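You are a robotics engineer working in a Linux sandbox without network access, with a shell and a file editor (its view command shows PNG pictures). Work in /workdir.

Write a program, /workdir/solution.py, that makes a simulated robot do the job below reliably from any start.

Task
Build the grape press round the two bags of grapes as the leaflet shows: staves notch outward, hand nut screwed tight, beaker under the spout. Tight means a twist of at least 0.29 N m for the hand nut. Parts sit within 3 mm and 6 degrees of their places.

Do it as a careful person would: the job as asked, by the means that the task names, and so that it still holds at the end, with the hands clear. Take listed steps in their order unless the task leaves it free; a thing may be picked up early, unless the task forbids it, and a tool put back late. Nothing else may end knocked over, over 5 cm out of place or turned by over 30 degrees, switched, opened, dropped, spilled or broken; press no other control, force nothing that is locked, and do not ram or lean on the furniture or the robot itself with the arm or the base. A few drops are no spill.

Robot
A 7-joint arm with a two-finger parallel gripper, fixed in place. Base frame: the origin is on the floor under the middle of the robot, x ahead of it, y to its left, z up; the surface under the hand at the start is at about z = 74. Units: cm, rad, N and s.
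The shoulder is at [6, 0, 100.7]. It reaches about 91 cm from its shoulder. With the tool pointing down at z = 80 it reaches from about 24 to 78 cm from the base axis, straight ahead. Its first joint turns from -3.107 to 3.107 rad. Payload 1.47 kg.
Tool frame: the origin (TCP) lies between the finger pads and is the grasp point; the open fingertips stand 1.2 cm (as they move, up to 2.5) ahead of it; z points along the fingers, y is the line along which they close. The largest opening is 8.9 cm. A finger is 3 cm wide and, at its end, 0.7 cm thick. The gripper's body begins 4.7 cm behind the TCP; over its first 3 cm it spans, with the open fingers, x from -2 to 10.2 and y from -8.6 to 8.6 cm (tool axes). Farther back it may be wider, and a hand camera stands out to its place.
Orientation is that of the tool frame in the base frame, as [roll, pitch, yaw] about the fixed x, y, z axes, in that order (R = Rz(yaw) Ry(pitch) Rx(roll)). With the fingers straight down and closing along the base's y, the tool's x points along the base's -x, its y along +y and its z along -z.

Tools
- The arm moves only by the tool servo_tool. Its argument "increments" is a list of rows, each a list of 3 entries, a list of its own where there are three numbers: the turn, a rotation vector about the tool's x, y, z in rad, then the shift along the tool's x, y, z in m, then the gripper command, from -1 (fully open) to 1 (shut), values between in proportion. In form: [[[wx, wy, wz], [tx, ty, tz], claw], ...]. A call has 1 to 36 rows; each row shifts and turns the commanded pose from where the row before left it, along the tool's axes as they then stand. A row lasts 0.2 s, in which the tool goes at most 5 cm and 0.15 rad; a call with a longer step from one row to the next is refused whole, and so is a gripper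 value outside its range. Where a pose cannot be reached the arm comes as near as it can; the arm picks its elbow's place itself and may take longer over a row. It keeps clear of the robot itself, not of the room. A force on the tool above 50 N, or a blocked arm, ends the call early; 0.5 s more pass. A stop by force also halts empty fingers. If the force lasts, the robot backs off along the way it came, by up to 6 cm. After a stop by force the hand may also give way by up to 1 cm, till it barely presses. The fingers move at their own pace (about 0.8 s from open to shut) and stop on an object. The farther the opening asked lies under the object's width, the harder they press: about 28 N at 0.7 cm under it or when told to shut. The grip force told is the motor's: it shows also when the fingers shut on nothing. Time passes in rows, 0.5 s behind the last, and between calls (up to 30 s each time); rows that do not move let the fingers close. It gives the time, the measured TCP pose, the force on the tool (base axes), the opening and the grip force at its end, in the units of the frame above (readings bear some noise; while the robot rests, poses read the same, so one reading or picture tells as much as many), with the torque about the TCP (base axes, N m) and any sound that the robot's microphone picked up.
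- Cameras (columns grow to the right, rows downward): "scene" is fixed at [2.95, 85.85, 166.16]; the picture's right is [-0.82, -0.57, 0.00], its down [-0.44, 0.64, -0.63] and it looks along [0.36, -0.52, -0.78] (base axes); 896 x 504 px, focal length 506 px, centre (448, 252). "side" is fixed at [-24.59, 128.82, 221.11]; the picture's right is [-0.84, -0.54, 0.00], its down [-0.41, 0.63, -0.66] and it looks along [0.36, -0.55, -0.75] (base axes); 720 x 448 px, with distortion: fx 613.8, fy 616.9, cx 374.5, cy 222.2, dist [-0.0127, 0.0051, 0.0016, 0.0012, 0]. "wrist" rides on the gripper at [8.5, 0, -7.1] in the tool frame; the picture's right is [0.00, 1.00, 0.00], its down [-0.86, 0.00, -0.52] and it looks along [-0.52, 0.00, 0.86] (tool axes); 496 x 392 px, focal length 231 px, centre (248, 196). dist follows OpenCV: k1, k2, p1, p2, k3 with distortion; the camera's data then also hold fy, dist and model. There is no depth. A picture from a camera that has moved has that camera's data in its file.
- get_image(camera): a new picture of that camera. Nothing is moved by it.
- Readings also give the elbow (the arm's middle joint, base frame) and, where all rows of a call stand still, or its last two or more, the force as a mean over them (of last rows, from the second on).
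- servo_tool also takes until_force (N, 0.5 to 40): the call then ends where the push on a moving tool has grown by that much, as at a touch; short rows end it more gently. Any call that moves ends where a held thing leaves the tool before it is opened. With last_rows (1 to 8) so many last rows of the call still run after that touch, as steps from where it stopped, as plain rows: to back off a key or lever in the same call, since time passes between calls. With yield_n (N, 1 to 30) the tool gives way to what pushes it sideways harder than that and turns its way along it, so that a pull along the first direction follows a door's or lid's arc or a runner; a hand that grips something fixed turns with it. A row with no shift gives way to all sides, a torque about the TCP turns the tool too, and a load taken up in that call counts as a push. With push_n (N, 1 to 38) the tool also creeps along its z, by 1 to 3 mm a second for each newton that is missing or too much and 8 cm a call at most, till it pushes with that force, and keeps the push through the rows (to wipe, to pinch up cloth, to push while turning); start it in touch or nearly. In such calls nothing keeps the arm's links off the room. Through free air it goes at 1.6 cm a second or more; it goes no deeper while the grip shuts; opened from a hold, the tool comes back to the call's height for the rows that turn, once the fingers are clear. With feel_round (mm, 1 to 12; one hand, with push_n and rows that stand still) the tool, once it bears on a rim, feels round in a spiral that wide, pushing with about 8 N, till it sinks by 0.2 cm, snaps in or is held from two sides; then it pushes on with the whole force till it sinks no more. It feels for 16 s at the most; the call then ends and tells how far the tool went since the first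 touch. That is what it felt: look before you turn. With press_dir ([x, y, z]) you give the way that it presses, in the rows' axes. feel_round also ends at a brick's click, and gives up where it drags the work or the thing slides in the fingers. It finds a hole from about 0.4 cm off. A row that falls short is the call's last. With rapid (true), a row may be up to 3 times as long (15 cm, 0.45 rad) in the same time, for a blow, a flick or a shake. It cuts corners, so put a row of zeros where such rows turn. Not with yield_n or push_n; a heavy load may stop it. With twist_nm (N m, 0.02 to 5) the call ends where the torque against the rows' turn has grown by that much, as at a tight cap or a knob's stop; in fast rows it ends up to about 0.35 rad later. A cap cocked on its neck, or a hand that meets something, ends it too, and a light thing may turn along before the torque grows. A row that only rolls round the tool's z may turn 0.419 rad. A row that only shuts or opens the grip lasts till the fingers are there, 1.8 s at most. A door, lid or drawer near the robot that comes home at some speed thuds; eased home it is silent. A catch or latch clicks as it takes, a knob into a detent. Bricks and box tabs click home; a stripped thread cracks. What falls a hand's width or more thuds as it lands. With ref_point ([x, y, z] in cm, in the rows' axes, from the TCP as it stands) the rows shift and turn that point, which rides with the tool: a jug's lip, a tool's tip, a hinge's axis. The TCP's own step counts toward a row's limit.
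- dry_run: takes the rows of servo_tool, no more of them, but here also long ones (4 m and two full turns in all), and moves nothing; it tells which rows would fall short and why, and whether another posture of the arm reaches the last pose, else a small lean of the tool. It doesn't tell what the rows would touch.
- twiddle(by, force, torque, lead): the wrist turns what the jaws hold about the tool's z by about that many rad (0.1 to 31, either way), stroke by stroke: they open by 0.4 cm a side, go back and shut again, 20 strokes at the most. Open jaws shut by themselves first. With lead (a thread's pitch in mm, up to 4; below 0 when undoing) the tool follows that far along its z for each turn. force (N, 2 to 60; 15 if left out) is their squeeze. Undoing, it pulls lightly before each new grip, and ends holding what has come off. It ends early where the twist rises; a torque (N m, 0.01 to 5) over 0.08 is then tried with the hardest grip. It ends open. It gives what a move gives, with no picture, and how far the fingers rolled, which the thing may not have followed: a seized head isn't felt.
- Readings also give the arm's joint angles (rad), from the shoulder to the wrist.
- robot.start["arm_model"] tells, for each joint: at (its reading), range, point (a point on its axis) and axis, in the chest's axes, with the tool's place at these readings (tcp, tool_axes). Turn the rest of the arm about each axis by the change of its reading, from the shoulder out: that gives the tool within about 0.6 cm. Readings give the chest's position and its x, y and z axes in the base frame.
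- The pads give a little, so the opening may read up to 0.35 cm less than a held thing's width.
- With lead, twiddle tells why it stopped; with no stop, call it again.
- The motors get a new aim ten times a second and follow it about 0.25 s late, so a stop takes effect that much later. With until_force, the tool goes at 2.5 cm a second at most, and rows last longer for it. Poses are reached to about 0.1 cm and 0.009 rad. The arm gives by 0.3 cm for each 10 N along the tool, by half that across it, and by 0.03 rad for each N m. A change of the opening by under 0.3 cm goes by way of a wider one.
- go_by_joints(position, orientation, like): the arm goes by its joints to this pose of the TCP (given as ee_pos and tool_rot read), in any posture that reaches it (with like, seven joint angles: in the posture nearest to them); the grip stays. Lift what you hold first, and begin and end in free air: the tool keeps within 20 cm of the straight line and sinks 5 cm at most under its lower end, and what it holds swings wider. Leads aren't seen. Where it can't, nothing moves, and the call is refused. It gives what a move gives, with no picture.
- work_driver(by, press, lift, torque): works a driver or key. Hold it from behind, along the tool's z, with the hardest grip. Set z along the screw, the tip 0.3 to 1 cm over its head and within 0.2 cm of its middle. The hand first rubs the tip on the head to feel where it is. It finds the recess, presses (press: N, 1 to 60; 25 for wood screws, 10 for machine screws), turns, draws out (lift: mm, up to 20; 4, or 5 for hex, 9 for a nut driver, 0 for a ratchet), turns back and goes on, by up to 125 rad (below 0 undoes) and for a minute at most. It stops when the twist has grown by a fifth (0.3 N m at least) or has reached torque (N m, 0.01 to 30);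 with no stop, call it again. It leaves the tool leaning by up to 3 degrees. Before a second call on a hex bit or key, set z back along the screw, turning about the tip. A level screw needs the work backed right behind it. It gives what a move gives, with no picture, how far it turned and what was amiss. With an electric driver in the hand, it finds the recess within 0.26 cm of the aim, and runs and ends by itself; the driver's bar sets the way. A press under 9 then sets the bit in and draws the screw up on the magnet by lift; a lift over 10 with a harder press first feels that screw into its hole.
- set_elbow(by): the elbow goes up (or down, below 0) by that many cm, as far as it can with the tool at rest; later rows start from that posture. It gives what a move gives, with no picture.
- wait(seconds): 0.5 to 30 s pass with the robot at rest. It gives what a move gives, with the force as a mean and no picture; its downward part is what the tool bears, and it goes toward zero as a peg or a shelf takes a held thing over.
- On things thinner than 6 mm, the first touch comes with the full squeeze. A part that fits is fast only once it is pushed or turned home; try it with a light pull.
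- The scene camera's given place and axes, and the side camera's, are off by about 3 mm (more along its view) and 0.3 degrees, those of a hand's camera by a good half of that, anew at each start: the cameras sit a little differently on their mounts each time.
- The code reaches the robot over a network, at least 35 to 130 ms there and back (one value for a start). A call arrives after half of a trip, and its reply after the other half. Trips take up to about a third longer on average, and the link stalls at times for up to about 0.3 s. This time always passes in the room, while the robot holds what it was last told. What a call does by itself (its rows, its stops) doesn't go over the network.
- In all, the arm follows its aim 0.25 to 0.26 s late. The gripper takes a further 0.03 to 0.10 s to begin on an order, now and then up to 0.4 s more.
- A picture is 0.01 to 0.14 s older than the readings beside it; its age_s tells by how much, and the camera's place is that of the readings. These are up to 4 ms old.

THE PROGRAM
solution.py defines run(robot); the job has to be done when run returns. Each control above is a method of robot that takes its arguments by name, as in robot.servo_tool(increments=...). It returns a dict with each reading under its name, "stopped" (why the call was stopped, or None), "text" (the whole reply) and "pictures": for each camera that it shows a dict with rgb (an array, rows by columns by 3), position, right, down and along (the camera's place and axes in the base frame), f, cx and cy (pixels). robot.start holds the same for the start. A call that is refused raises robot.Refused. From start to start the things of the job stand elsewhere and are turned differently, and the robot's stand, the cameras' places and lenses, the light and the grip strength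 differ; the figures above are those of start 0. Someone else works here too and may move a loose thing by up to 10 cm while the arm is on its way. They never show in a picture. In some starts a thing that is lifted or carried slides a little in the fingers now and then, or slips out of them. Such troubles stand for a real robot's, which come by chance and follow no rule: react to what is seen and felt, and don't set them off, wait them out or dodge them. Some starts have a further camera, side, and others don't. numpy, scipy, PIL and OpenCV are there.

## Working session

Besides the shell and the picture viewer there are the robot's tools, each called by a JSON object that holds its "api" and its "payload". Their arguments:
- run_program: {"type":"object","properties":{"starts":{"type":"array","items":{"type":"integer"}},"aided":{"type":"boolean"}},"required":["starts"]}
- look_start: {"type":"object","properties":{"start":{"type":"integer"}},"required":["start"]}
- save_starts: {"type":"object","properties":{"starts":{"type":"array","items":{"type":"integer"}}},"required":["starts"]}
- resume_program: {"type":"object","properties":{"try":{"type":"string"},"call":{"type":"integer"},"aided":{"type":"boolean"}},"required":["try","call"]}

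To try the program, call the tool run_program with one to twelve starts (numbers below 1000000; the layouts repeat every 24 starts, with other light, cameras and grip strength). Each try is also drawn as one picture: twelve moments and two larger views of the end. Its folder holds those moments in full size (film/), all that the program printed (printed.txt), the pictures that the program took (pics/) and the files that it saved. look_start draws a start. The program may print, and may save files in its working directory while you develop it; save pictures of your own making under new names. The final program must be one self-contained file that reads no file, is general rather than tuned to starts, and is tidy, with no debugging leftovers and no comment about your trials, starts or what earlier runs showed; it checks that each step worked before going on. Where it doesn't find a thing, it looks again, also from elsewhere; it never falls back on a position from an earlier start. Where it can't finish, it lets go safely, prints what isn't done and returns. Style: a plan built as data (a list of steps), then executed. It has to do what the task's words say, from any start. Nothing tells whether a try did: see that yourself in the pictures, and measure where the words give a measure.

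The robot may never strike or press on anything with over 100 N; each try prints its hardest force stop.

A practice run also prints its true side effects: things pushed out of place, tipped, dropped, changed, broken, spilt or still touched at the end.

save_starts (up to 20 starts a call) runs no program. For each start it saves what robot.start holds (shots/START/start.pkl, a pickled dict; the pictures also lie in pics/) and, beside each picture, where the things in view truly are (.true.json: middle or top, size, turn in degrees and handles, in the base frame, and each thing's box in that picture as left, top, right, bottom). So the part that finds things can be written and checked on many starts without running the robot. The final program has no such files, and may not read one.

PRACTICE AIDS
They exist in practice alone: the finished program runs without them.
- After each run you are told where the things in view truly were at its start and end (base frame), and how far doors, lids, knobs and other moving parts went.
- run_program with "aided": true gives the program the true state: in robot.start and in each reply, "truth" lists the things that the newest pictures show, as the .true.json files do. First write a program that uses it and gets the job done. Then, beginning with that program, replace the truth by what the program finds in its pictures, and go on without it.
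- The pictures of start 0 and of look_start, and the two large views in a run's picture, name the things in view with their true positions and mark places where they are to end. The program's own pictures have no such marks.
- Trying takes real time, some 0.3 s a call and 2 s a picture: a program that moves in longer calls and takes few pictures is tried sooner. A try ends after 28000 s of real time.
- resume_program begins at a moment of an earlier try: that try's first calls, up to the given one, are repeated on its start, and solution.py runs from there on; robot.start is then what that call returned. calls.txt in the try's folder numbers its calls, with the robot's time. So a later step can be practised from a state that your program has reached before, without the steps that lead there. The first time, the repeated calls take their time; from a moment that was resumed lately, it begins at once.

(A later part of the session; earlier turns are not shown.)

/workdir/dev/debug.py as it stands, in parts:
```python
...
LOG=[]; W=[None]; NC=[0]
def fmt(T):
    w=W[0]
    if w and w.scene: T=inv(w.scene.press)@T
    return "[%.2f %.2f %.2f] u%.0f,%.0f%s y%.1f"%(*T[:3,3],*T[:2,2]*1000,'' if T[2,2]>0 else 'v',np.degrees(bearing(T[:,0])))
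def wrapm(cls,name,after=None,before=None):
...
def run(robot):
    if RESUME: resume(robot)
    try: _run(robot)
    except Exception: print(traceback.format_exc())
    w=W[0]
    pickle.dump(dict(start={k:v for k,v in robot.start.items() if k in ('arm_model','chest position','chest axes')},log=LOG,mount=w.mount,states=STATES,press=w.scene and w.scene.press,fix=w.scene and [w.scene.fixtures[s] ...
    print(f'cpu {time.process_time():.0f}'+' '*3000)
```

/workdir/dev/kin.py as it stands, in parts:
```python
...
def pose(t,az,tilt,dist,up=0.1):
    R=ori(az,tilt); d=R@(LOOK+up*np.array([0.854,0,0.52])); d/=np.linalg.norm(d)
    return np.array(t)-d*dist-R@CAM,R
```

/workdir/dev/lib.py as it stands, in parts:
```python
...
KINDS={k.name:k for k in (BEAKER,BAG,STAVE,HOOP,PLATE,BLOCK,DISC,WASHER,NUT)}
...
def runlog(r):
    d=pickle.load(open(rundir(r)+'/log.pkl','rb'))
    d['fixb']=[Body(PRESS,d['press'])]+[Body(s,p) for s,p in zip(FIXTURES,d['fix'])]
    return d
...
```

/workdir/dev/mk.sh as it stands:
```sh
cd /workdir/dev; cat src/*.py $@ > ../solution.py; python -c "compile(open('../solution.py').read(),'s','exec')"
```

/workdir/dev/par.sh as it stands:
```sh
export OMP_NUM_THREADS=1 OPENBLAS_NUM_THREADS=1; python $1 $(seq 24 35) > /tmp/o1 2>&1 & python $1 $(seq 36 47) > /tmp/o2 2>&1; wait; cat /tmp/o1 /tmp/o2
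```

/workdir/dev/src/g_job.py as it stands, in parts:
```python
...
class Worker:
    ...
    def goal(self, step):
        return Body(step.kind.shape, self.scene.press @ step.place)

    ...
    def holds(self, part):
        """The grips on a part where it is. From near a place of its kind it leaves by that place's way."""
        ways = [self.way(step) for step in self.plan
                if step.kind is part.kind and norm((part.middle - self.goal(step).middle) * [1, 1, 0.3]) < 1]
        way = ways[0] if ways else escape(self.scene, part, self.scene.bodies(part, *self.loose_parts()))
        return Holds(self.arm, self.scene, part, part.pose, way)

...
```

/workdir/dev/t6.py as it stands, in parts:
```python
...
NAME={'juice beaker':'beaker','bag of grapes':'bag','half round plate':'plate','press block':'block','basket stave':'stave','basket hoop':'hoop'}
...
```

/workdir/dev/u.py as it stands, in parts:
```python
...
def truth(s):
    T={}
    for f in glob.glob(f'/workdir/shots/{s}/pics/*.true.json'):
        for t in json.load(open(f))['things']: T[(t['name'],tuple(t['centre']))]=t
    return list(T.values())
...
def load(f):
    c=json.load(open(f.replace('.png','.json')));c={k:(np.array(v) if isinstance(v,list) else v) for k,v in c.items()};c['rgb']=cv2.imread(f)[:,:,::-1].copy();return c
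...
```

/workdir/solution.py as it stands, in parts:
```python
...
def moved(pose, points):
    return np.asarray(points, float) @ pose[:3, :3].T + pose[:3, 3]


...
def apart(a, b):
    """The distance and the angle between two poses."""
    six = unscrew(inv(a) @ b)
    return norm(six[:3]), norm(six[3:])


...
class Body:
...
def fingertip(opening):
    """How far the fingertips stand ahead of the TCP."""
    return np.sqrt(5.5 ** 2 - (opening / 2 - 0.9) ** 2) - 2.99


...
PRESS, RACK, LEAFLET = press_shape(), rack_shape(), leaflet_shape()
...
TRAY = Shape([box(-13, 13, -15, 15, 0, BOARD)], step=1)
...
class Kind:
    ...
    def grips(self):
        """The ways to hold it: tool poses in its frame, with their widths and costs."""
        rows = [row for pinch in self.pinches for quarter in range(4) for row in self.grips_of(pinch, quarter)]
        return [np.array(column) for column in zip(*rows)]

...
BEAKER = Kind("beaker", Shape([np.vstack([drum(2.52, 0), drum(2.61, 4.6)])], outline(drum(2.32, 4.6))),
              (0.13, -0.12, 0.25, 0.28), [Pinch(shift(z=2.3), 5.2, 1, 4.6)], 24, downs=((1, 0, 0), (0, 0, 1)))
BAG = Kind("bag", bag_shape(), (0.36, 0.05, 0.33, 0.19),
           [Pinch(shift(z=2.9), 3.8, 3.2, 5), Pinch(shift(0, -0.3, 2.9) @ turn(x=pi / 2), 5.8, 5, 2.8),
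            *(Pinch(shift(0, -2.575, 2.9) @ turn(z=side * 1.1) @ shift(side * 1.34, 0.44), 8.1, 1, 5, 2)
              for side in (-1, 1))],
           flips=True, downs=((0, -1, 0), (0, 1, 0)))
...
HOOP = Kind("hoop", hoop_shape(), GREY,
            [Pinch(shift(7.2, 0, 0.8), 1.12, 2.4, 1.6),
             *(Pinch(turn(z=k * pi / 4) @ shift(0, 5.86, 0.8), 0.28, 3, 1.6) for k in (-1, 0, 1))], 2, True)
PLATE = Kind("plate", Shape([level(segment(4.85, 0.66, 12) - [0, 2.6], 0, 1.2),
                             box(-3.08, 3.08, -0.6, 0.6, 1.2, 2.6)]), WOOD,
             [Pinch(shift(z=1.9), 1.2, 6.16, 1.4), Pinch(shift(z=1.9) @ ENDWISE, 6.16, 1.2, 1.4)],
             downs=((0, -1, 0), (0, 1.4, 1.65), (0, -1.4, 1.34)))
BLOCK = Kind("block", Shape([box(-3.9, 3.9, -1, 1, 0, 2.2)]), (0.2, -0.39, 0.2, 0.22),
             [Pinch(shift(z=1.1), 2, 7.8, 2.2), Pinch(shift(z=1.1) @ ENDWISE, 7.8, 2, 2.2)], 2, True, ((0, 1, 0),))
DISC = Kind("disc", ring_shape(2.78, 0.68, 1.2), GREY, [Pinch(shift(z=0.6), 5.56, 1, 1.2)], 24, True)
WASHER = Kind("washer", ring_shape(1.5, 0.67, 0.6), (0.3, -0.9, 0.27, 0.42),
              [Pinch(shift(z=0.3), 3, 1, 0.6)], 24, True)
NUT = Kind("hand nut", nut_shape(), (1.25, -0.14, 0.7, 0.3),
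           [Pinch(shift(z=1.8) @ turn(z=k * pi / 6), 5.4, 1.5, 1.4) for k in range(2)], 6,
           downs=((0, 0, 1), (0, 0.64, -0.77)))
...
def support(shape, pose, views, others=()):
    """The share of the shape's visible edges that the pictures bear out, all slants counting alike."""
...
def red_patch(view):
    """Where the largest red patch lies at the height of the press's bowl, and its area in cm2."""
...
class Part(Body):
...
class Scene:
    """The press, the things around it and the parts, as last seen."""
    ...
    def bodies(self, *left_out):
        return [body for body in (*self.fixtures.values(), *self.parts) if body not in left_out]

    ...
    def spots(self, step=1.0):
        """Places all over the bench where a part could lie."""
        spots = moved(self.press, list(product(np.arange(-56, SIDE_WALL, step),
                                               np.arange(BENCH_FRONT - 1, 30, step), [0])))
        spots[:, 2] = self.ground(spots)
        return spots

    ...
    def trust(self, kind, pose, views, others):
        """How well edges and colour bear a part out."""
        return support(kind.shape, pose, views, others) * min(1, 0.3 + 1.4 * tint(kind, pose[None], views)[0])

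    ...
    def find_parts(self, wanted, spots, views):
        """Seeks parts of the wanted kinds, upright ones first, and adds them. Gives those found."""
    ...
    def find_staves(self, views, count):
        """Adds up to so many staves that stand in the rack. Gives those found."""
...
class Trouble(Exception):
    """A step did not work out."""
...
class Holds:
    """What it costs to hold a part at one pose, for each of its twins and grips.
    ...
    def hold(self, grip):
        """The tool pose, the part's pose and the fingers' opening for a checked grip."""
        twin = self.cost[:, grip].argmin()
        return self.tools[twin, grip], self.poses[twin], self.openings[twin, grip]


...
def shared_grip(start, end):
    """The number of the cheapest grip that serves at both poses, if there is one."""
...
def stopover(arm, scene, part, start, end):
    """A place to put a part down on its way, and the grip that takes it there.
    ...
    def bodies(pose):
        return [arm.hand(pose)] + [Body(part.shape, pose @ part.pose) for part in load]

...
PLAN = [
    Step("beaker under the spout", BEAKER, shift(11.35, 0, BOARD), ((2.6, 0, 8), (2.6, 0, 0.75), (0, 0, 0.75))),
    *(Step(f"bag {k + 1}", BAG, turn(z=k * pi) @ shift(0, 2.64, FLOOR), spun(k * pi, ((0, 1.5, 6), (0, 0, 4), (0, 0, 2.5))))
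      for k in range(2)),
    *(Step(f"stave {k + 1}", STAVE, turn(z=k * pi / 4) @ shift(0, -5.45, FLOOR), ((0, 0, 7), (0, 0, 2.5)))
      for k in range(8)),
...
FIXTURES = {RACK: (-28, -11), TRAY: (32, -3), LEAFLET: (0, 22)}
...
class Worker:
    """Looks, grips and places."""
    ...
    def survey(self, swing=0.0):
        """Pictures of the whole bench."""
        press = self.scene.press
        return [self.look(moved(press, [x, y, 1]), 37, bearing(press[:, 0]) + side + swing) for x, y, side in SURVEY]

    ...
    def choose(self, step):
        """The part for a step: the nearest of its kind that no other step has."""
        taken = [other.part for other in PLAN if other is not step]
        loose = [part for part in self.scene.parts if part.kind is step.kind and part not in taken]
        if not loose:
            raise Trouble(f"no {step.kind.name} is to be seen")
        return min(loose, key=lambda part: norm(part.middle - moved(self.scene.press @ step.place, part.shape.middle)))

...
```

```bash
cd /workdir/dev/src; cat g_job*
```

```text
# ---------------------------------------------------------------- the plan

@dataclass(eq=False)
class Step:
    """Bring a part of a kind to a place on the press, along a way of offsets that ends there.

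    With a `twist` it is then screwed down till it takes that torque.
    """
    title: str
    kind: Kind
    place: np.ndarray
    way: tuple
    twist: float = 0.0
    part: Part = None
    attempts: int = 0


def spun(angle, way):
    return tuple(moved(turn(z=angle), way))


FLOOR = 7.2
PLAN = [
    Step("beaker under the spout", BEAKER, shift(11.35, 0, BOARD), ((2.6, 0, 8), (2.6, 0, 0.75), (0, 0, 0.75))),
    *(Step(f"bag {k + 1}", BAG, turn(z=k * pi) @ shift(0, 2.67, FLOOR),
           spun(k * pi, ((0, 1.5, 6), (0, 0, 4), (0, 0, 2.5)))) for k in range(2)),
    *(Step(f"stave {k + 1}", STAVE, turn(z=k * pi / 4) @ shift(0, -5.45, FLOOR),
           ((0, 0, 7), (0, 0, 2.5))) for k in range(8)),
    Step("hoop", HOOP, shift(z=FLOOR + 7.2), ((0, 0, 8), (0, 0, 2.6))),
    *(Step(f"half plate {k + 1}", PLATE, turn(z=k * pi) @ shift(0, 2.65, FLOOR + 5.8),
           spun(k * pi, ((0, 1.5, 6), (0, 0, 4.5), (0, 0, 3.9)))) for k in range(2)),
    *(Step(f"block {k + 1}", BLOCK, turn(z=k * pi) @ shift(1.82, 0, FLOOR + 8.4) @ ENDWISE,
           spun(k * pi, ((1, 0, 4.5), (0, 0, 3), (0, 0, 1.3)))) for k in range(2)),
    Step("disc", DISC, shift(z=FLOOR + 10.6), ((0, 0, 5.5), (0, 0, 3.7))),
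    Step("washer", WASHER, shift(z=FLOOR + 11.8), ((0, 0, 4.3), (0, 0, 2.5))),
    Step("hand nut", NUT, shift(z=FLOOR + 12.3), ((0, 0, 3.8), (0, 0, 2.75)), twist=0.42),
]

# ---------------------------------------------------------------- carrying the plan out

PITCH_MM = 1.75
SLIDES = np.array([shift(z=z) @ turn(y=a) for z, a in product(np.arange(0, 2.7, 0.1), np.arange(-0.81, 0.82, 0.03))])
ASIDE = [(0, 0), (0, 0), (0.08, 0), (-0.08, 0), (0, 0.08), (0, -0.08), (0.18, 0), (-0.18, 0), (0.1, 0.12),
         (-0.1, -0.12), (0.32, 0), (-0.32, 0)]
FIXTURES = {RACK: (-28, -11), TRAY: (32, -3), LEAFLET: (0, 22)}
SURVEY = [(-32, -3, -0.8), (-32, -3, 0.8), (10, 0, 1.6), (38, 0, 2.3), (38, 0, -2.3), (10, 0, -1.6)]


class Worker:
    """Looks, grips and places.

    `load` holds the part in the fingers, with its pose in the tool frame; `trail` the poses that
    lead the hand out of a tight place; `lost` the kinds and last places of the missing parts.
    """

    def __init__(self, robot, plan):
        self.robot, self.arm, self.plan = robot, Arm(robot), plan
        self.mount = inv(self.arm.pose) @ camera_pose(robot.start["pictures"]["wrist"])
        self.scene, self.load, self.width, self.trail = None, [], 0, []
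        self.lost, self.searched, self.swing = [], True, 0

    # ---- looking

    def snap(self):
        picture = self.robot.get_image(camera="wrist")["pictures"]["wrist"]
        return View(picture, self.arm.pose @ self.mount, self.arm.hand())

    def look(self, target, distance, side, slant=0.4):
        """Takes a picture of a point from a free place that has it in sight."""
        for pose in viewpoints(self.arm, self.mount, target, distance, side, slant)[:150]:
            hand = self.arm.hand(pose)
            if self.scene is None:
                poses = [pose] if hand.lowest > TABLE + 24 else None
            elif hand.lowest > CRUISE and self.scene.clearance(hand, self.scene.bodies(), 3) > 2.5:
                poses = route(self.arm, self.scene, pose, self.load)
            else:
                poses = None
            if poses:
                self.follow(poses)
                return self.snap()
        if distance < 40:
            return self.look(target, distance + 10, side, slant / 2)
        raise Trouble("there is no place to look from")

    def sight_press(self):
        """A picture of the press's bowl, sought where the fixed camera sees red and then all around."""
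        self.arm.glide(shift(z=max(0, TABLE + 34 - self.arm.pose[2, 3])) @ self.arm.pose)
        picture = self.robot.start["pictures"]["scene"]
        place, area = red_patch(View(picture, camera_pose(picture)))
        around = [np.r_[circle(55, 1, side)[0], TABLE + 12] for side in (0, 0.6, -0.6, 1.2, -1.2)]
        for target in [place] * (area > 0) + around:
            view = self.look(target, 32, bearing(target - self.arm.shoulder) + 1.6)
            place, area = red_patch(view)
            if area > 60 and norm(place - target) > 10:
                view = self.look(place, 32, bearing(place - self.arm.shoulder) + 1.6)
            if area > 60:
                return view
        raise Trouble("the press is not to be seen")

    def find_press(self):
        """Finds the press, and with it how the hand camera sits."""
        view = self.sight_press()
        place = red_patch(view)[0]
        side = bearing(place - self.arm.shoulder)
        poses = scatter(lattice(place, 3, 0.75), [np.eye(4)], np.arange(48) * pi / 24)
        views = [view] + [self.look(place + [0, 0, 1.5], 27, side + a) for a in (2.6, 0.6, -0.8, -2.4)]
        poses = [fit(PRESS, pose, views, leeway=STANDING)
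                 for pose in search(PRESS, poses, views, 8, stray=(0.3, 0.3, 0, 0, 0, 0.05))]
        pose = max((pose @ turn(z=k * pi / 4) for pose in poses for k in range(8)),
                   key=lambda pose: support(PRESS, pose, views))
        pose = calibrate(PRESS, pose, views)
        if support(PRESS, pose, views) < 0.4:
            raise Trouble("the press does not show clearly")
        self.mount = inv(view.hand.pose) @ view.pose
        self.scene = Scene(pose)
        self.scene.find_fixture(LEAFLET, FIXTURES[LEAFLET], views)
        return views

    def survey(self):
        """Pictures of the whole bench, each time from other sides."""
        press, side = self.scene.press, bearing(self.scene.press[:, 0]) + self.swing
        self.swing += 1.0
        return [self.look(moved(press, [x, y, 1]), 37, side + swing) for x, y, swing in SURVEY]

    def take_stock(self):
        """Finds the press, what stands around it, and all parts."""
        views = self.find_press()
        for reach in (15, 22, 30):
            views += self.survey()
            for shape, side in FIXTURES.items():
                self.scene.find_fixture(shape, side, views, reach)
            if all(shape in self.scene.fixtures for shape in FIXTURES):
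                self.lost = [(step.kind, None) for step in self.plan]
                self.spot_lost(self.scene.spots(), views)
                self.searched = False
                return
        self.scene = None
        raise Trouble("the rack, the tray or the leaflet is not to be seen")

    def spot_lost(self, spots, views):
        """Seeks the missing parts in some pictures."""
        wanted = [kind for kind, _ in self.lost]
        found = self.scene.find_staves(views, wanted.count(STAVE))
        for _ in found:
            wanted.remove(STAVE)
        for part in found + self.scene.find_parts(wanted, spots, views):
            del self.lost[[kind for kind, _ in self.lost].index(part.kind)]

    def find_lost(self):
        """Seeks the missing parts where they were last seen, then all over the bench."""
        spots = self.scene.spots()
        for place in [place for _, place in self.lost if place is not None]:
            side = bearing(place - self.arm.shoulder) + self.swing
            place = np.r_[place[:2], TABLE + 3]
            views = [self.look(place, 29, side + k * 2.1) for k in range(3)]
            self.spot_lost(spots[norm(spots - place, axis=1) < 22], views)
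            self.review(views)
        if self.lost:
            self.spot_lost(spots, self.survey())
        if self.lost:
            middle = moved(self.scene.press, [0, 0, 8])
            views = [self.look(middle, 26, self.swing + k * pi / 3, 0.9 - 0.5 * (k % 2)) for k in range(6)]
            self.spot_lost(spots[norm(spots - middle, axis=1) < 22], views)
        self.searched = True

    def lose(self, part, place):
        self.scene.parts.remove(part)
        self.lost.append((part.kind, place))
        self.searched = False

    def review(self, views):
        """Marks the parts that seem to have moved."""
        for part in self.scene.parts:
            part.doubted |= self.scene.stirred(part, views)

    def inspect(self, part):
        """Looks at a part from two sides and notes where it is now."""
        scene = self.scene
        sides = bearing(part.middle - self.arm.shoulder) + np.arange(12) * pi / 6
        for slant in (0.5, 1.0):
            eyes = part.middle + 21 * np.c_[circle(np.sin(slant), 12, sides[0]), np.full(12, np.cos(slant))]
            merit = np.array([len(scene.in_sight(part, eye)) for eye in eyes]) - 2 * np.cos(2 * (sides - sides[0]))
            if np.sort(merit)[-3] > 12 or part.lowest > TABLE + FLOOR - 1:
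                break
        pairs = merit + merit[:, None] - 30 * np.maximum(np.cos(sides - sides[:, None]), -0.3)
        views = [self.look(part.middle, 21, sides[k], slant) for k in divmod(pairs.argmax(), 12)]
        if scene.examine(part, views) < 0.32:
            self.lose(part, part.middle)
            raise Trouble(f"the {part.kind.name} is not where it was")
        self.review(views)
        part.doubted = False
        return views

    # ---- moving

    def expect(self, stopped):
        """Raises trouble if the load is gone or a move was stopped."""
        if self.load and self.arm.opening < max(self.width - 1, 0.3 * self.width):
            place = (self.arm.before + self.arm.pose)[:3, 3] / 2
            self.lose(self.let_go(), place)
            raise Trouble("the part slipped out of the fingers")
        if stopped:
            raise Trouble(stopped.split(";")[0])

    def follow(self, poses):
        for pose in poses:
            self.expect(self.arm.jump(pose))

    def travel(self, pose):
        poses = route(self.arm, self.scene, pose, self.load)
        if not poses:
            raise Trouble("there is no free way")
        self.follow(poses)

    def creep(self, pose, force=6):
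        self.expect(self.arm.glide(pose, 0.5, until_force=force))

    def enter(self, pose):
        """Creeps into a tight place and keeps the way back in mind."""
        self.trail.append(self.arm.aim)
        self.creep(pose)

    def withdraw(self):
        while self.trail:
            self.creep(self.trail[-1], 14)
            self.trail.pop()

    def recover(self):
        """Gets the hand clear and empty. A part that catches on the way out is left where it is."""
        try:
            self.withdraw()
        except Trouble:
            if self.load:
                self.let_go()
            elif self.trail:
                self.trail.pop()
            raise
        if self.load:
            part = self.load[0]
            self.see_held(part)
            aside = elsewhere(self.arm, self.scene, part, None, self.width)
            if not aside:
                raise Trouble(f"there is no place to put the {part.kind.name} down")
            self.put(part, aside[0], wary=False)

    # ---- handling

    def pick(self, part, start, grip, views):
        """Takes a last look at a part, grips it and lifts it."""
        arm, scene = self.arm, self.scene
        tool, pose, opening = start.hold(grip)
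        in_part, self.width = inv(pose) @ tool, start.widths[grip]
        scene.shunned.append(tool)
        arm.grip(opening)
        self.travel(tool @ shift(z=-4.5))
        view, others = self.snap(), scene.bodies(part)
        pose, _ = scene.settle(part.kind, pose, views + [view], others, (2, 1.5))
        if len(scene.in_sight(part, view.eye)) > 12 and scene.trust(part.kind, pose, [view], others) < 0.17:
            raise Trouble(f"the {part.kind.name} has moved")
        part.doubted = True
        self.enter(pose @ in_part)
        arm.grip(0)
        if not max(self.width - 0.5, 0.1) < arm.opening < self.width + 0.35:
            arm.grip(opening)
            raise Trouble(f"the fingers missed the {part.kind.name}")
        if part.kind is NUT and norm((part.middle - scene.press[:3, 3])[:2]) < 0.5:
            self.loosen(opening)
        scene.parts.remove(part)
        off = unscrew(shift(z=-1.5) @ inv(arm.pose) @ arm.aim @ shift(z=1.5))
        part.pose = shift(z=1.5) @ screw(off * [1, 0, 1, 0, 1, 0]) @ shift(z=-1.5) @ inv(in_part)
        self.load, part.gripped, part.tight = [part], part.pose, False
        self.trail = [shift(*offset) @ arm.aim for offset in start.way]
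        self.withdraw()
        scene.shunned.pop()
        self.see_held(part)

    def see_held(self, part):
        """Notes how a part sits in the fingers, where it may have slid or turned. Gives how sure that is."""
        view, others, tool = self.snap(), self.scene.bodies(), self.arm.pose
        pads = tool @ shift(z=1.5) @ turn(y=np.arctan2(-tool[2, 0], -tool[2, 2]))
        known = [tool @ part.pose, tool @ part.gripped]
        poses = np.vstack([pads @ SLIDES @ inv(pads) @ pose for pose in known])
        poses = [*known, *leaders(part.shape, poses, likeness(part.shape, poses, [view], 3), 8, 0.5)]
        poses = [fit(part.shape, pose, [view], (5, 3, 2, 1.5), others, (0.02, 0.02, 0.1, 0.01, 0.03, 0.01), pads)
                 for pose in poses]
        scores = np.array([support(part.shape, pose, [view], others) for pose in poses])
        changes = np.array([min(np.dot(apart(pose, old), [1, 5]) for old in known) for pose in poses])
        best = np.argmax(scores * np.maximum(1 - 0.5 * changes, 0.7))
        part.pose = inv(tool) @ poses[best]
        return scores[best]

    def carry(self, part, end, wary):
        """Brings a held part to the start of its way. Gives the twin of the goal that its grip allows."""
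        for _ in range(4):
            holds = Holds(self.arm, self.scene, part, end.body.pose, end.way, False, self.width)
            if shared_grip(holds, holds) is None:
                break
            tool, pose, _ = holds.hold(0)
            self.travel(shift(*end.way[0]) @ tool)
            sure = self.see_held(part) > 0.3
            if np.dot(apart(tool @ part.pose, pose), [1, 5]) < 0.3 if sure else not wary:
                return pose
        raise Trouble(f"the {part.kind.name} sits askew in the fingers")

    def seat(self, part, goal, height):
        """Lowers a held part from a height till it bears. While it catches at the rim, it tries a little aside."""
        arm = self.arm
        across = unit(arm.pose[:3, 1] * [1, 1, 0])
        for x, y in ASIDE:
            self.see_held(part)
            tool = shift(*(x * np.cross(across, [0, 0, 1]) + y * across)) @ goal @ inv(part.pose)
            if apart(tool, arm.aim)[1] > 0.2:
                break
            self.creep(shift(z=height - 0.1) @ tool, 10)
            self.trail.append(arm.aim)
            arm.glide(shift(z=-0.8) @ tool, 0.15, until_force=12 if part.kind is STAVE else 8)
            self.expect(None)
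            if moved(arm.pose @ part.pose - goal, part.shape.middle)[2] < max(0.3, height - 1.5):
                return
            self.creep(self.trail.pop(), 15)
        raise Trouble(f"the {part.kind.name} does not go in")

    def tighten(self, twist):
        """Screws the nut between the fingers down. Tells if it took the twist."""
        for _ in range(5):
            stopped = self.arm.call("twiddle", by=20, lead=PITCH_MM, torque=twist)
            self.arm.aim = self.arm.pose
            if stopped:
                return "torque asked" in stopped
        return False

    def loosen(self, opening):
        """Screws the nut between the fingers off the spindle."""
        for _ in range(4):
            self.arm.call("twiddle", by=-20, lead=-PITCH_MM, force=40, torque=0.8)
            self.arm.aim = self.arm.pose
            if self.arm.opening < self.width + 0.2:
                return
        self.arm.grip(opening)
        raise Trouble("the hand nut does not come off")

    def put(self, part, end, twist=0.0, wary=True):
        """Sets a held part down along a way, lets go and comes out again."""
        goal = self.carry(part, end, wary)
        self.scene.shunned.append(goal @ inv(part.pose))
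        for offset in end.way[1:]:
            self.enter(shift(*offset) @ goal @ inv(part.pose))
        self.seat(part, goal, end.way[-1, 2])
        self.scene.shunned.pop()
        part.tight = twist > 0 and self.tighten(twist)
        self.let_go()
        self.trail = [shift(*offset) @ self.arm.aim for offset in way_out(end.way)]
        self.withdraw()

    def let_go(self):
        part = self.load.pop()
        part.pose, part.doubted = self.arm.pose @ part.pose, True
        self.scene.parts.append(part)
        self.arm.grip(max(self.width + 0.3, self.arm.opening))
        return part

    # ---- steps

    def goal(self, step):
        return Body(step.kind.shape, self.scene.press @ step.place)

    def in_place(self, step):
        """Whether a step's part was last seen at its place."""
        if not self.scene or step.part not in self.scene.parts or (step.twist and not step.part.tight):
            return False
        goal = self.goal(step)
        pose = step.kind.nearest_twin(step.part.pose, goal.pose)
        return norm(step.part.middle - goal.middle) < 0.27 and apart(pose, goal.pose)[1] < 0.09

    def done(self, step):
        return self.in_place(step) and not step.part.doubted

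    def loose_parts(self):
        placed = [step.part for step in self.plan if self.in_place(step)]
        return [part for part in self.scene.parts if part not in placed]

    def way(self, step):
        return np.array(step.way) @ self.scene.press[:3, :3].T

    def holds(self, part):
        """The grips on a part where it is. From near a place of its kind it leaves by that place's way."""
        ways = [self.way(step) for step in self.plan
                if step.kind is part.kind and norm((part.middle - self.goal(step).middle) * [1, 1, 0.3]) < 1]
        way = ways[0] if ways else escape(self.scene, part, self.scene.bodies(part, *self.loose_parts()))
        return Holds(self.arm, self.scene, part, part.pose, way)

    def clear_away(self, parts):
        """Moves the first of some parts that can be gripped to a free place."""
        for part in parts:
            views = self.inspect(part)
            start = self.holds(part)
            aside = shared_grip(start, start) is not None and elsewhere(self.arm, self.scene, part, start)
            if aside:
                self.pick(part, start, aside[1], views)
                return self.put(part, aside[0], wary=False)
        raise Trouble("the hand cannot get at a part")

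    def neighbours(self, body, part, reach):
        """The other loose parts within reach of a body, the nearest first."""
        gaps = {other: gap(body, [other], reach) for other in self.loose_parts() if other is not part}
        return sorted((other for other in gaps if gaps[other] < reach), key=gaps.get)

    def bring(self, step, views):
        """Brings a step's part to its place or nearer to that: onto a stopover, or by making room for it."""
        arm, scene, part = self.arm, self.scene, step.part
        end = Holds(arm, scene, part, self.goal(step).pose, self.way(step), False)
        earlier = [other.part for other in self.plan[:self.plan.index(step) + 1]]
        in_way = [other for other in scene.parts if other not in earlier and any(
            gap(end.body.shifted(offset), [other]) < 0.15 for offset in waypoints(end.way))]
        if in_way:
            return self.clear_away(sorted(in_way, key=lambda other: -other.lowest))
        if shared_grip(end, end) is None:
            return self.clear_away(self.neighbours(end.body, part, 8))
        start = self.holds(part)
        if shared_grip(start, start) is None:
            return self.clear_away(self.neighbours(part, part, 8))
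        there, grip = end, shared_grip(start, end)
        if grip is None:
            there, grip = stopover(arm, scene, part, start, end) or elsewhere(arm, scene, part, start) or (None, None)
        if grip is None:
            return self.clear_away(self.neighbours(part, part, 15))
        self.pick(part, start, grip, views)
        self.put(part, there, step.twist if there is end else 0.0)

    def choose(self, step):
        """The part for a step: the nearest loose one of its kind."""
        loose = [part for part in self.loose_parts() if part.kind is step.kind]
        if not loose:
            self.searched = False
            raise Trouble(f"no {step.kind.name} is to be seen")
        return min(loose, key=lambda part: norm(part.middle - self.goal(step).middle))

    def attempt(self, step):
        """Looks at a step's part and, unless it is in place, works on it."""
        if self.scene is None:
            self.take_stock()
        self.recover()
        for part in self.loose_parts():
            if part.doubted and part is not step.part:
                self.inspect(part)
        if self.lost and not self.searched:
            self.find_lost()
        if step.part not in self.scene.parts:
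            step.part = self.choose(step)
        views = self.inspect(step.part)
        if not self.in_place(step):
            self.bring(step, views)

    def build(self):
        """Works at the first step that is not done, till none is left or one keeps failing."""
        while step := next((step for step in self.plan if not self.done(step)), None):
            step.attempts += 1
            if step.attempts > 16:
                return
            try:
                self.attempt(step)
            except Trouble as trouble:
                print(f"{step.title}: {trouble}")

    def leave(self):
        """Lets go of whatever is still held and lifts the hand clear."""
        for _ in range(4):
            try:
                self.recover()
                break
            except Trouble as trouble:
                print(f"leaving: {trouble}")
        if self.load:
            self.arm.glide(shift(z=TABLE - self.arm.aim[2, 3]) @ self.arm.aim, 0.5, until_force=4)
            self.let_go()
        self.arm.glide(shift(z=max(0, TABLE + 30 - self.arm.aim[2, 3])) @ self.arm.aim, until_force=15)


def run(robot):
    worker = Worker(robot, [copy(step) for step in PLAN])
    worker.build()
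    worker.leave()
    undone = [step.title for step in worker.plan if not worker.done(step)]
    print("Not done: " + ", ".join(undone) if undone else "The press is built and the hand nut is tight.")
```

```bash
cd /workdir/dev; cat debug.py mkr.py lib.py t6.py t8.py
```

```text
# ======== development harness
import pickle, time, traceback
np.set_printoptions(precision=2, suppress=True, linewidth=200)
LOG=[]; W=[None]; NC=[0]
def fmt(T):
    w=W[0]
    if w and w.scene: T=inv(w.scene.press)@T
    return "[%.2f %.2f %.2f] u%.0f,%.0f%s y%.1f"%(*T[:3,3],*T[:2,2]*1000,'' if T[2,2]>0 else 'v',np.degrees(bearing(T[:,0])))
def wrapm(cls,name,after=None,before=None):
    if not hasattr(cls,name): return
    f=getattr(cls,name)
    def g(self,*a,**k):
        b=before(self,*a,**k) if before else None
        r=f(self,*a,**k)
        if after: after(self,r,b,*a,**k)
        return r
    setattr(cls,name,g)
def _snap(self,v,b):
    NC[0]+=1
    LOG.append(dict(png=cv2.imencode('.png',v.rgb)[1],f=v.focal,c=v.centre+.5,cam=v.pose,tool=self.arm.pose,opening=self.arm.opening,fits=[],
        parts=[(p.kind.name,p.pose) for p in self.scene.parts] if self.scene else [],load=[(p.kind.name,p.pose) for p in self.load]))
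    print(f"  #{NC[0]} PIC {len(LOG)-1}")
wrapm(Worker,'snap',_snap)
wrapm(Worker,'__init__',lambda self,r,b,*a:W.__setitem__(0,self))
def _call(self,r,b,tool,**k):
    NC[0]+=1; rp=self.reply; k=dict(k); n=len(k.pop('increments',[])); [k.pop(x,0) for x in ('position','like','orientation')]
    ld=W[0].load if W[0] else []
    extra={x:rp[x] for x in rp if not x.startswith('stopped') and x not in ('time_s','ee_pos','tool_rot','ft_force','wrist_torque','opening','finger_force','joint angles','elbow','chest position','chest axes','stopped','text','pictures','truth','mean force',"joints allow a turn about the tool's z of")}
    print(f"  #{NC[0]} {tool[:5]}{n or ''} {' '.join(f'{a[0]}{b}' for a,b in k.items())} t{rp['time_s']:.0f} {'L' if ld else 'T'}{fmt(self.pose@ld[0].pose if ld else self.pose)} F{self.force} o{self.opening} {'STOP '+r.replace('the force on the tool changed by as much as was asked','touch').split('; the commanded')[0] if r else ''} {extra or ''}")
wrapm(Arm,'call',_call)
def _held(self,r,b,part,*a,**k):
    LOG[-1]['fits'].append((part.kind.name,self.arm.pose@part.pose))
    print(f"    held: change {unscrew(shift(z=-1.5)@part.pose@inv(b)@shift(z=1.5)).round(3).tolist()} {r} {fmt(self.arm.pose@part.pose)}")
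wrapm(Worker,'see_held',_held,lambda self,part,*a,**k:part.pose)
QUIET=[0]
def _settle(self,r,b,kind,pose,views,*a,**k):
    if QUIET[0]: return
    for e in LOG[-len(views):]: e['fits'].append((kind.name,r[0]))
    print(f"    settle {kind.name}: {fmt(r[0])} trust {r[1]:.2f} moved {np.array(apart(pose,r[0]))} each {np.array([self.trust(kind,r[0],[v],a[0]) for v in views])}")
wrapm(Scene,'settle',_settle)
wrapm(Scene,'candidates',lambda *a,**k:QUIET.__setitem__(0,0),lambda *a,**k:QUIET.__setitem__(0,1))
wrapm(Scene,'find_parts',lambda self,r,b,*a,**k:[print('    found',p.kind.name,fmt(p.pose),round(getattr(p,'seen',0),2)) for p in r])
wrapm(Scene,'find_staves',lambda self,r,b,*a,**k:r and print('    found staves',len(r)))
wrapm(Worker,'pick',None,lambda self,part,start,g,v:print('    grip w',start.widths[g],fmt(start.hold(g)[0]),'tip',moved(part.kind.grips[0][g],[0,0,fingertip(start.widths[g]-.3)]),'cost %.2f'%start.grip_cost[g]))
def _do(self,step,*a,**k):
    print(f"== {step.title} (call {NC[0]}, cpu {time.process_time():.0f})")
    STATES[NC[0]]=dict(mount=self.mount,press=self.scene.press,fix=[self.scene.fixtures[s].pose for s in FIXTURES],title=step.title,
        parts=[(p.kind.name,p.pose,[s.title for s in PLAN if s.part is p]) for p in self.scene.parts],claw=self.arm.claw,aim=self.arm.aim)
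STATES={}
wrapm(Worker,'do',None,_do)
_T=Trouble.__init__
def _tinit(self,*a): print('  !! Trouble',*a); _T(self,*a)
Trouble.__init__=_tinit
_run=run
RESUME=None
def resume(robot):
    import base64
    call,start,st=pickle.loads(base64.b64decode(RESUME)); NC[0]=call
    for k,v in start.items(): robot.start.setdefault(k,v)
    robot.start.setdefault('pictures',{})
    KN={s.kind.name:s.kind for s in PLAN}
    def stock(self):
        self.mount=st['mount']; self.scene=Scene(st['press']); self.arm.claw=st['claw']; self.arm.aim=st['aim']
        for s,p in zip(FIXTURES,st['fix']): self.scene.fixtures[s]=Body(s,p)
        for k,p,titles in st['parts']:
            part=Part(KN[k],p); self.scene.parts.append(part)
            for s in PLAN:
                if s.title in titles: s.part=part
    Worker.take_stock=stock
    do=Worker.do; skip=[s.title for s in PLAN]; skip=skip[:skip.index(st['title'])]
    Worker.do=lambda self,step,*a:skip.remove(step.title) if step.title in skip else do(self,step,*a)
def run(robot):
    if RESUME: resume(robot)
    try: _run(robot)
    except Exception: print(traceback.format_exc())
    w=W[0]
    pickle.dump(dict(start={k:v for k,v in robot.start.items() if k in ('arm_model','chest position','chest axes')},log=LOG,mount=w.mount,states=STATES,press=w.scene and w.scene.press,fix=w.scene and [w.scene.fixtures[s].pose for s in FIXTURES if s in w.scene.fixtures]),open('log.pkl','wb'))
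    print(f'cpu {time.process_time():.0f}'+' '*3000)
from lib import *
import base64,os
d=runlog(sys.argv[1]); call=[c for c,s in d['states'].items() if s['title']==sys.argv[2]][0]
os.system('sh mk.sh debug.py')
open('../solution.py','a').write('RESUME=%r\n'%base64.b64encode(pickle.dumps((call,d['start'],d['states'][call]))))
print('resume at call',call)
from u import *
import time,sys
for _f in sorted(glob.glob('/workdir/dev/src/*.py')): exec(compile(open(_f).read(),_f,'exec'))
def draw(v,bodies,c=None,half=80,sc=4,col=(0,255,0),others=()):
    if half:
        c=v.project(moved(bodies[0][1],bodies[0][0].middle) if c is None else c); x0,y0=np.round(c-half).astype(int); size=(int(2*half*sc),)*2
    else: x0=y0=0; size=tuple(np.int32(v.size*sc))
    M=np.float32([[sc,0,-x0*sc],[0,sc,-y0*sc]]); im=cv2.warpAffine(v.rgb[:,:,::-1],M,size,flags=cv2.INTER_CUBIC)
    for s,T in bodies:
        for p in v.project(moved(T,s.points[v.visible(s,T,others)])): cv2.circle(im,tuple(np.int32((p-[x0,y0])*sc*16)),16 if sc>2 else 8,col,-1,cv2.LINE_AA,4)
    return im
def survey(s):
    d=pickle.load(open(glob.glob(f'/workdir/runs/00[89]_start{s}/survey.pkl')[0],'rb'))
    d['V']=[View(p,T@d['mount'],Body(hand_shape(round(o,1)),T)) for p,T,o in d['log']]
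    d['S']=View(d['scene'],camera_pose(d['scene']))
    return d
KINDS={k.name:k for k in (BEAKER,BAG,STAVE,HOOP,PLATE,BLOCK,DISC,WASHER,NUT)}
KINDS['plate']=PLATE
NAME={'juice beaker':'beaker','bag of grapes':'bag','half round plate':'half plate','press block':'block','basket stave':'stave','basket hoop':'hoop'}
def truepose(t):
    k=KINDS[NAME[t['name']]];return k,shift(*t['centre'])@turn(z=np.radians(t['yaw']))@shift(*-k.shape.middle)
def label(im,s): cv2.putText(im,str(s),(2,14),0,.45,(255,255,0)); return im
def rundir(r): return sorted(glob.glob(f'/workdir/runs/*_start{r}' if isinstance(r,int) else f'/workdir/runs/{r}*'))[-1]
def runlog(r):
    d=pickle.load(open(rundir(r)+'/log.pkl','rb'))
    d['fixb']=[Body(PRESS,d['press'])]+[Body(s,p) for s,p in zip(FIXTURES,d['fix'])]
    return d
def vw(d,i):
    e=d['log'][i];return View(dict(rgb=cv2.imdecode(e['png'],1),f=e['f'],cx=e['c'][0],cy=e['c'][1]),e['tool']@d['mount'],Body(hand_shape(round(e['opening'],1)),e['tool']))
def show(r,idx,half=0,sc=1,n=3,out='a',plain=False):
    d=runlog(r);ims=[]
    for i in idx:
        e=d['log'][i];B=[(KINDS[k].shape,p) for k,p in e['fits'][-1:]];c=moved(B[0][1],B[0][0].middle) if B else moved(e['tool'],[0,0,3])
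        ims.append(label(draw(vw(d,i),[] if plain else B,c=c,half=half,sc=sc),i))
    cv2.imwrite(f'/workdir/v/{out}.png',grid(ims,n))
from scipy.spatial import cKDTree
def mfit(make,par,sets,free=None,reaches=(3,2,2,1.5,1.5,1,1)):
    """sets: list of [pose,views,others,leeway]; shared params"""
    par=dict(par);free=free or list(par);m=len(free)
    for reach in reaches:
        s=make(**par);dP=[];f=lambda s:np.c_[s.points,np.abs(unit(s.spans))*2]
        for k in free:
            s2=make(**{**par,k:par[k]+0.003});d=s2.points[cKDTree(f(s2)).query(f(s))[1]]-s.points;t=unit(s.spans);d-=t*(d*t).sum(1)[:,None];d[norm(d,axis=1)>.03]=0;dP.append(d/.003)
        HH=np.eye(m)*30;gg=np.zeros(m);keep=[];E=[0,0]
        for S in sets:
            T,views,others,lee=S;H=np.diag(np.r_[1/np.square(lee),np.zeros(m)]);g=np.zeros(6+m)
            for v in views:
                c=v.visible(s,T,others)
                if not len(c):continue
                pts,found,nr,q,sh=match_edges(v,s,T,c,reach);Wp=moved(T,pts);e,sl=v.misfit(Wp,found,nr)
                J=np.c_[slopes_in(T,Wp,sl),np.array([((d[c]@T[:3,:3].T)*sl).sum(1) for d in dP]).T]
                w=q*sh/(1+(e/(.5*reach))**2);H+=J.T@(J*w[:,None]);g+=J.T@(w*e);E[0]+=(w*e*e).sum();E[1]+=w.sum()
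            K=H[6:,:6]@inv(H[:6,:6]);HH+=H[6:,6:]-K@H[:6,6:];gg+=g[6:]-K@g[:6];keep.append((H,g))
        d=-np.linalg.solve(HH,gg)
        for S,(H,g) in zip(sets,keep): S[0]=S[0]@screw(-np.linalg.solve(H[:6,:6],g[:6]+H[:6,6:]@d))
        for k,x in zip(free,d):par[k]+=x
    s=make(**par);print({k:round(float(v),3) for k,v in par.items()},'rms %.2f'%np.sqrt(E[0]/E[1]),'sup %.2f'%np.mean([support(s,S[0],S[1],S[2]) for S in sets]))
    return par
def scene_at(d,i):
    sc=Scene(d['press'])
    for s,p in zip(FIXTURES,d['fix']): sc.fixtures[s]=Body(s,p)
    sc.parts=[Part(KINDS[k],p) for k,p in d['log'][i]['parts']]
    return sc
from lib import *
NAME={'juice beaker':'beaker','bag of grapes':'bag','half round plate':'plate','press block':'block','basket stave':'stave','basket hoop':'hoop'}
F=pickle.load(open('fix.pkl','rb'))
for s in map(int,sys.argv[1:]):
    d=survey(s);T=d['press'];V=d['V'];t=time.time();sc=Scene(T)
    for n,sh in (('rack',RACK),('tray',TRAY),('leaf',LEAFLET)): sc.fixtures[sh]=Body(sh,F[s][n])
    sc.find_staves(V);st=np.array([p.seen for p in sc.parts])
    f=sc.find_parts([BEAKER,BAG,BAG,HOOP,PLATE,PLATE,BLOCK,BLOCK,DISC,WASHER,NUT],sc.spots(),V)
    txt=f'{s} st{len(st)} {st[:,0].min():.2f} d{(st[:,0]-st[:,1]).min():.2f} n{len(f)} '
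    for p in sorted(f,key=lambda p:p.kind.name):
        e=min([norm(p.middle-t['centre']) for t in truth(s%24) if NAME[t['name']]==p.kind.name]or[0]);tl=np.degrees(np.arccos(min(1,p.pose[2,2])))
        txt+=f'{p.kind.name[:2]}{p.seen*100:.0f}'+(f'E{e:.1f}' if e>.25 else '')+(f't{tl:.0f}' if tl>.5 else '')+' '
    print(txt,round(time.time()-t),flush=True)
    pickle.dump([(p.kind.name,p.pose) for p in sc.parts],open(f'/tmp/parts{s}.pkl','wb'))
from lib import *
F=pickle.load(open('fix.pkl','rb'))
t=time.time();print({k:len(v.grips[0]) for k,v in KINDS.items()},time.time()-t)
for s in map(int,sys.argv[1:]):
    class R: start=start(s%24)
    arm=Arm(R);T=pickle.load(open(glob.glob(f'/workdir/runs/00[89]_start{s}/survey.pkl')[0],'rb'))['press'];sc=Scene(T)
    for n,sh in (('rack',RACK),('tray',TRAY),('leaf',LEAFLET)): sc.fixtures[sh]=Body(sh,F[s][n])
    sc.parts=[Part(KINDS[n],p) for n,p in pickle.load(open(f'/tmp/parts{s}.pkl','rb'))];done=[];txt=f'{s} '
    for st in PLAN:
        t=time.time();L=[p for p in sc.parts if p.kind is st.kind and p not in done]
        if not L: continue
        p=L[0];way=np.array(st.way)@T[:3,:3].T
        a=Holds(arm,sc,p,p.pose);b=Holds(arm,sc,p,T@st.place,way,False);g=shared_grip(a,b)
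        if len(sys.argv)==2:
            if g is not None:
                G=st.kind.grips[0][g];print(st.title,'w',a.widths[g],'tip',moved(G,[0,0,fingertip(a.widths[g]-.3)]).round(2),'z',G[:3,2].round(2),'x',G[:3,0].round(2),'cost',round(a.grip_cost[g],2),a.cost[:,g].min().round(2),b.cost[:,g].min().round(2),'n',(a.openings>0).sum(),(b.openings>0).sum(),round(time.time()-t,1))
            else: print(st.title,'NONE',round(time.time()-t,1))
        elif g is None or shared_costs(a,b)[g]>3.5: txt+=f"{st.title}:{'NONE' if g is None else shared_costs(a,b)[g].round(1)}({time.time()-t:.0f}s) "
        p.pose=T@st.place;done.append(p)
    print(txt,flush=True)
```

```bash
cd /workdir/dev; python - <<'E'
s=open('debug.py').read()
a=s.index('QUIET=[0]'); b=s.index('def run(robot):')
new='''def _exam(self,r,b,part,views):
    for e in LOG[-len(views):]: e['fits'].append((part.kind.name,part.pose))
    print(f"    examine {part.kind.name}: {fmt(part.pose)} trust {r:.2f} moved {np.array(apart(b,part.pose))} each {np.array([self.trust(part.kind,part.pose,[v],self.bodies(part)) for v in views])}")
wrapm(Scene,'examine',_exam,lambda self,part,views:part.pose)
wrapm(Scene,'stirred',lambda self,r,b,part,views:r and print('    STIRRED',part.kind.name,fmt(part.pose)))
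wrapm(Scene,'find_parts',lambda self,r,b,*a,**k:[print('    found',p.kind.name,fmt(p.pose),round(self.trust(p.kind,p.pose,a[2],self.bodies(p)),2)) for p in r])
wrapm(Scene,'find_staves',lambda self,r,b,*a,**k:r and print('    found staves',len(r)))
wrapm(Worker,'pick',None,lambda self,part,start,g,v:print('    grip',part.kind.name,'w',start.widths[g],fmt(start.hold(g)[0]),'tip',moved(part.kind.grips[0][g],[0,0,fingertip(start.widths[g]-.3)]),'cost %.2f'%start.grip_cost[g],'way',start.way.round(1).tolist()))
wrapm(Worker,'put',None,lambda self,part,end,*a,**k:print('    put',part.kind.name,fmt(end.body.pose)))
def _do(self,step,*a,**k):
    print(f"== {step.title} /{step.attempts} (call {NC[0]}, cpu {time.process_time():.0f})")
    if self.scene and not self.load:
        STATES[NC[0]]=dict(mount=self.mount,press=self.scene.press,fix=[self.scene.fixtures[s].pose for s in FIXTURES],title=step.title,
        parts=[(p.kind.name,p.pose,[s.title for s in self.plan if s.part is p]) for p in self.scene.parts],flags=[(p.doubted,p.tight) for p in self.scene.parts],claw=self.arm.claw,aim=self.arm.aim,
        lost=[(k.name,p) for k,p in self.lost],searched=self.searched,trail=list(self.trail),shunned=list(self.scene.shunned),swing=self.swing)
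STATES={}
wrapm(Worker,'attempt',None,_do)
_T=Trouble.__init__
def _tinit(self,*a): print('  !! Trouble',*a); _T(self,*a)
Trouble.__init__=_tinit
_run=run
RESUME=None
def resume(robot):
    import base64
    call,start,st=pickle.loads(base64.b64decode(RESUME)); NC[0]=call
    for k,v in start.items(): robot.start.setdefault(k,v)
    robot.start.setdefault('pictures',{})
    robot.start['pictures'].setdefault('wrist',dict(position=[0,0,0],right=[1,0,0],down=[0,1,0],along=[0,0,1]))
    KN={s.kind.name:s.kind for s in PLAN}; KN['plate']=PLATE
    def stock(self,*a):
        self.mount=st['mount']; self.scene=Scene(st['press']); self.arm.claw=st['claw']; self.arm.aim=st['aim']
        for s,p in zip(FIXTURES,st['fix']): self.scene.fixtures[s]=Body(s,p)
        for i,(k,p,titles) in enumerate(st['parts']):
            part=Part(KN[k],p); self.scene.parts.append(part)
            if 'flags' in st: part.doubted,part.tight=st['flags'][i]
            for s in self.plan:
                if s.title in titles: s.part=part
        if 'lost' in st:
            self.lost=[(KN[k],p) for k,p in st['lost']]; self.searched=st['searched']; self.trail=st['trail']; self.scene.shunned=st['shunned']; self.swing=st['swing']
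    wrapm(Worker,'__init__',stock)
'''
open('debug.py','w').write(s[:a]+new+s[b:])
open('mkr.py','w').write('''from lib import *
import base64,os
d=runlog(sys.argv[1]); call=int(sys.argv[2]) if sys.argv[2].isdigit() else [c for c,s in d['states'].items() if s['title']==sys.argv[2]][0]
os.system('sh mk.sh debug.py '+' '.join(sys.argv[3:]))
open('../solution.py','a').write('RESUME=%r\\n'%base64.b64encode(pickle.dumps((call,d['start'],d['states'][call]))))
print('resume at call',call)
''')
open('t6.py','w').write('''from lib import *
F=pickle.load(open('fix.pkl','rb'))
for s in map(int,sys.argv[1:]):
    d=survey(s);T=d['press'];V=d['V'];t=time.time();sc=Scene(T)
    for n,sh in (('rack',RACK),('tray',TRAY),('leaf',LEAFLET)): sc.fixtures[sh]=Body(sh,F[s][n])
    st=sc.find_staves(V,8)
    f=sc.find_parts([BEAKER,BAG,BAG,HOOP,PLATE,PLATE,BLOCK,BLOCK,DISC,WASHER,NUT],sc.spots(),V)
    txt=f'{s} area {red_patch(V[0])[1]:.0f} sup {support(PRESS,T,V[:5]):.2f} st{len(st)} n{len(f)} '
    for p in sorted(f,key=lambda p:p.kind.name):
        e=min([norm(p.middle-t['centre']) for t in truth(s%24) if NAME[t['name']]==p.kind.name]or[0]);tl=np.degrees(np.arccos(min(1,p.pose[2,2])))
        txt+=f'{p.kind.name.split()[-1][:2]}{sc.trust(p.kind,p.pose,V,sc.bodies(p))*100:.0f}'+(f'E{e:.1f}' if e>.25 else '')+(f't{tl:.0f}' if tl>.5 else '')+' '
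    print(txt,round(time.time()-t),flush=True)
    pickle.dump([(p.kind.name,p.pose) for p in sc.parts],open(f'/tmp/parts{s}.pkl','wb'))
''')
open('t8.py','w').write('''from lib import *
F=pickle.load(open('fix.pkl','rb'))
t=time.time();print({k:len(v.grips[0]) for k,v in KINDS.items()},time.time()-t)
def mkworker(s):
    class R: start=start(s%24)
    w=Worker(R,[copy(x) for x in PLAN]);T=pickle.load(open(glob.glob(f'/workdir/runs/00[89]_start{s}/survey.pkl')[0],'rb'))['press'];sc=w.scene=Scene(T)
    for n,sh in (('rack',RACK),('tray',TRAY),('leaf',LEAFLET)): sc.fixtures[sh]=Body(sh,F[s][n])
    sc.parts=[Part(KINDS[n],p) for n,p in pickle.load(open(f'/tmp/parts{s}.pkl','rb'))]
    return w
if __name__=='__main__':
  for s in map(int,sys.argv[1:]):
    w=mkworker(s);sc=w.scene;arm=w.arm;txt=f'{s} ';t0=time.time()
    for st in w.plan:
        t=time.time()
        try: p=st.part=w.choose(st)
        except Trouble: txt+=st.title+':MISSING ';continue
        a=w.holds(p);b=Holds(arm,sc,p,w.goal(st).pose,w.way(st),False);g=shared_grip(a,b)
        c=None if g is None else (a.grip_cost+a.least+b.least)[g]
        if len(sys.argv)==2 and g is not None:
            G=st.kind.grips[0][g];print(st.title,'w',a.widths[g],'tip',moved(G,[0,0,fingertip(a.widths[g]-.3)]).round(2),'z',G[:3,2].round(2),'x',G[:3,0].round(2),'cost',round(a.grip_cost[g],2),a.cost[:,g].min().round(2),b.cost[:,g].min().round(2),'n',(a.openings>0).sum(),(b.openings>0).sum(),round(time.time()-t,1))
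        elif g is None:
            txt+=f"{st.title}:NONE[{'s' if shared_grip(a,a) is None else ''}{'e' if shared_grip(b,b) is None else ''}]"
            if shared_grip(a,a) is not None: txt+='stop' if stopover(arm,sc,p,a,b) else 'NOSTOP'
            txt+=f"({time.time()-t:.0f}s) "
        elif c>3.5: txt+=f"{st.title}:{c:.1f}({time.time()-t:.0f}s) "
        p.pose=w.goal(st).pose;p.tight=True
    print(txt,round(time.time()-t0),flush=True)
''')
E
sh mk.sh debug.py; time sh par.sh t6.py
```

```text
24 area 184 sup 0.75 st8 n11 ba63 ba54 be65 bl64 bl64 di65 pl59 pl54 nu70 ho58 wa61  22
25 area 190 sup 0.88 st8 n11 ba69 ba67E0.3t14 be80 bl71 bl71 di86 pl76 pl59 nu79 ho68 wa72  19
26 area 202 sup 0.75 st8 n11 ba74 ba72 be61 bl67 bl67 di69t12 pl58 pl52 nu57t44 ho57 wa68  28
27 area 191 sup 0.85 st8 n11 ba76 ba72 be70 bl76 bl70 di85 pl72 pl58 nu53t29 ho67t9 wa85  20
28 area 206 sup 0.89 st8 n11 ba68 ba66 be78 bl82 bl70 di86 pl77 pl63t21 nu79 ho72t7 wa78  20
29 area 182 sup 0.86 st8 n11 ba66 ba61t5 be78 bl81 bl68 di86 pl75 pl70 nu72 ho67 wa82  41
30 area 198 sup 0.81 st8 n10 ba57 ba57 be66t15 bl78 bl56 di80 pl63 nu78 ho63 wa80  41
31 area 204 sup 0.86 st8 n11 ba80 ba73 be62t15 bl76 bl65 di84 pl68 pl58 nu70t2 ho65 wa82  22
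32 area 205 sup 0.89 st8 n11 ba70 ba60 be77 bl77 bl68 di87 pl78 pl77 nu77t2 ho71 wa86  21
33 area 194 sup 0.88 st8 n11 ba67 ba69t116 be80 bl79 bl76t13 di79 pl71 pl69 nu77t2 ho70 wa86  30
34 area 208 sup 0.87 st8 n11 ba64 ba56t5 be76 bl83 bl76 di73 pl67 pl60 nu74 ho69 wa89  21
35 area 209 sup 0.83 st8 n11 ba78 ba56 be64t20 bl72 bl75t8 di75 pl71 pl59 nu74 ho64 wa78  21
36 area 185 sup 0.90 st8 n11 ba63t5 ba59 be75 bl83 bl71 di73 pl77 pl74 nu79 ho73 wa83  21
37 area 190 sup 0.85 st8 n11 ba79 ba73 be61t18 bl80 bl77t8 di83 pl67 pl62t18 nu76 ho66 wa79  18
38 area 194 sup 0.89 st8 n11 ba77 ba74t4 be82 bl76 bl74 di85 pl66 pl65 nu79 ho73 wa84  19
39 area 198 sup 0.90 st8 n11 ba84 ba68 be81 bl79 bl67 di77 pl79 pl75 nu81 ho73 wa81  21
40 area 172 sup 0.81 st8 n11 ba75 ba58 be61 bl76 bl66 di65 pl57 pl49 nu67 ho59 wa65  50
41 area 200 sup 0.68 st8 n10 ba61 ba67t109 be57 bl76t5 bl65 di60t22 pl44 nu65 ho56 wa71  46
42 area 196 sup 0.76 st8 n11 ba70 ba65 be58 bl80t3 bl70E0.3t2 di73 pl65 pl51 nu74t5 ho58 wa70t28  67
43 area 192 sup 0.77 st8 n11 ba65 ba52 be61 bl65 bl53 di74 pl68 pl59 nu59 ho58 wa82  21
44 area 188 sup 0.89 st8 n11 ba83 ba64 be73 bl83 bl65 di77 pl79 pl75 nu82 ho71t7 wa87  22
45 area 192 sup 0.89 st8 n11 ba62 ba57E0.3 be62t15 bl71 bl68 di75t17 pl67 pl65 nu75 ho68 wa79  21
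46 area 207 sup 0.90 st8 n11 ba70 ba61t6 be73 bl73 bl67 di75 pl77 pl73 nu70t41 ho71 wa84  30
47 area 201 sup 0.86 st8 n11 ba71 ba63 be68 bl78 bl60 di79t15 pl72 pl68 nu77 ho66 wa74  18
real	5m59.030s
user	10m45.294s
sys	0m1.592s
```

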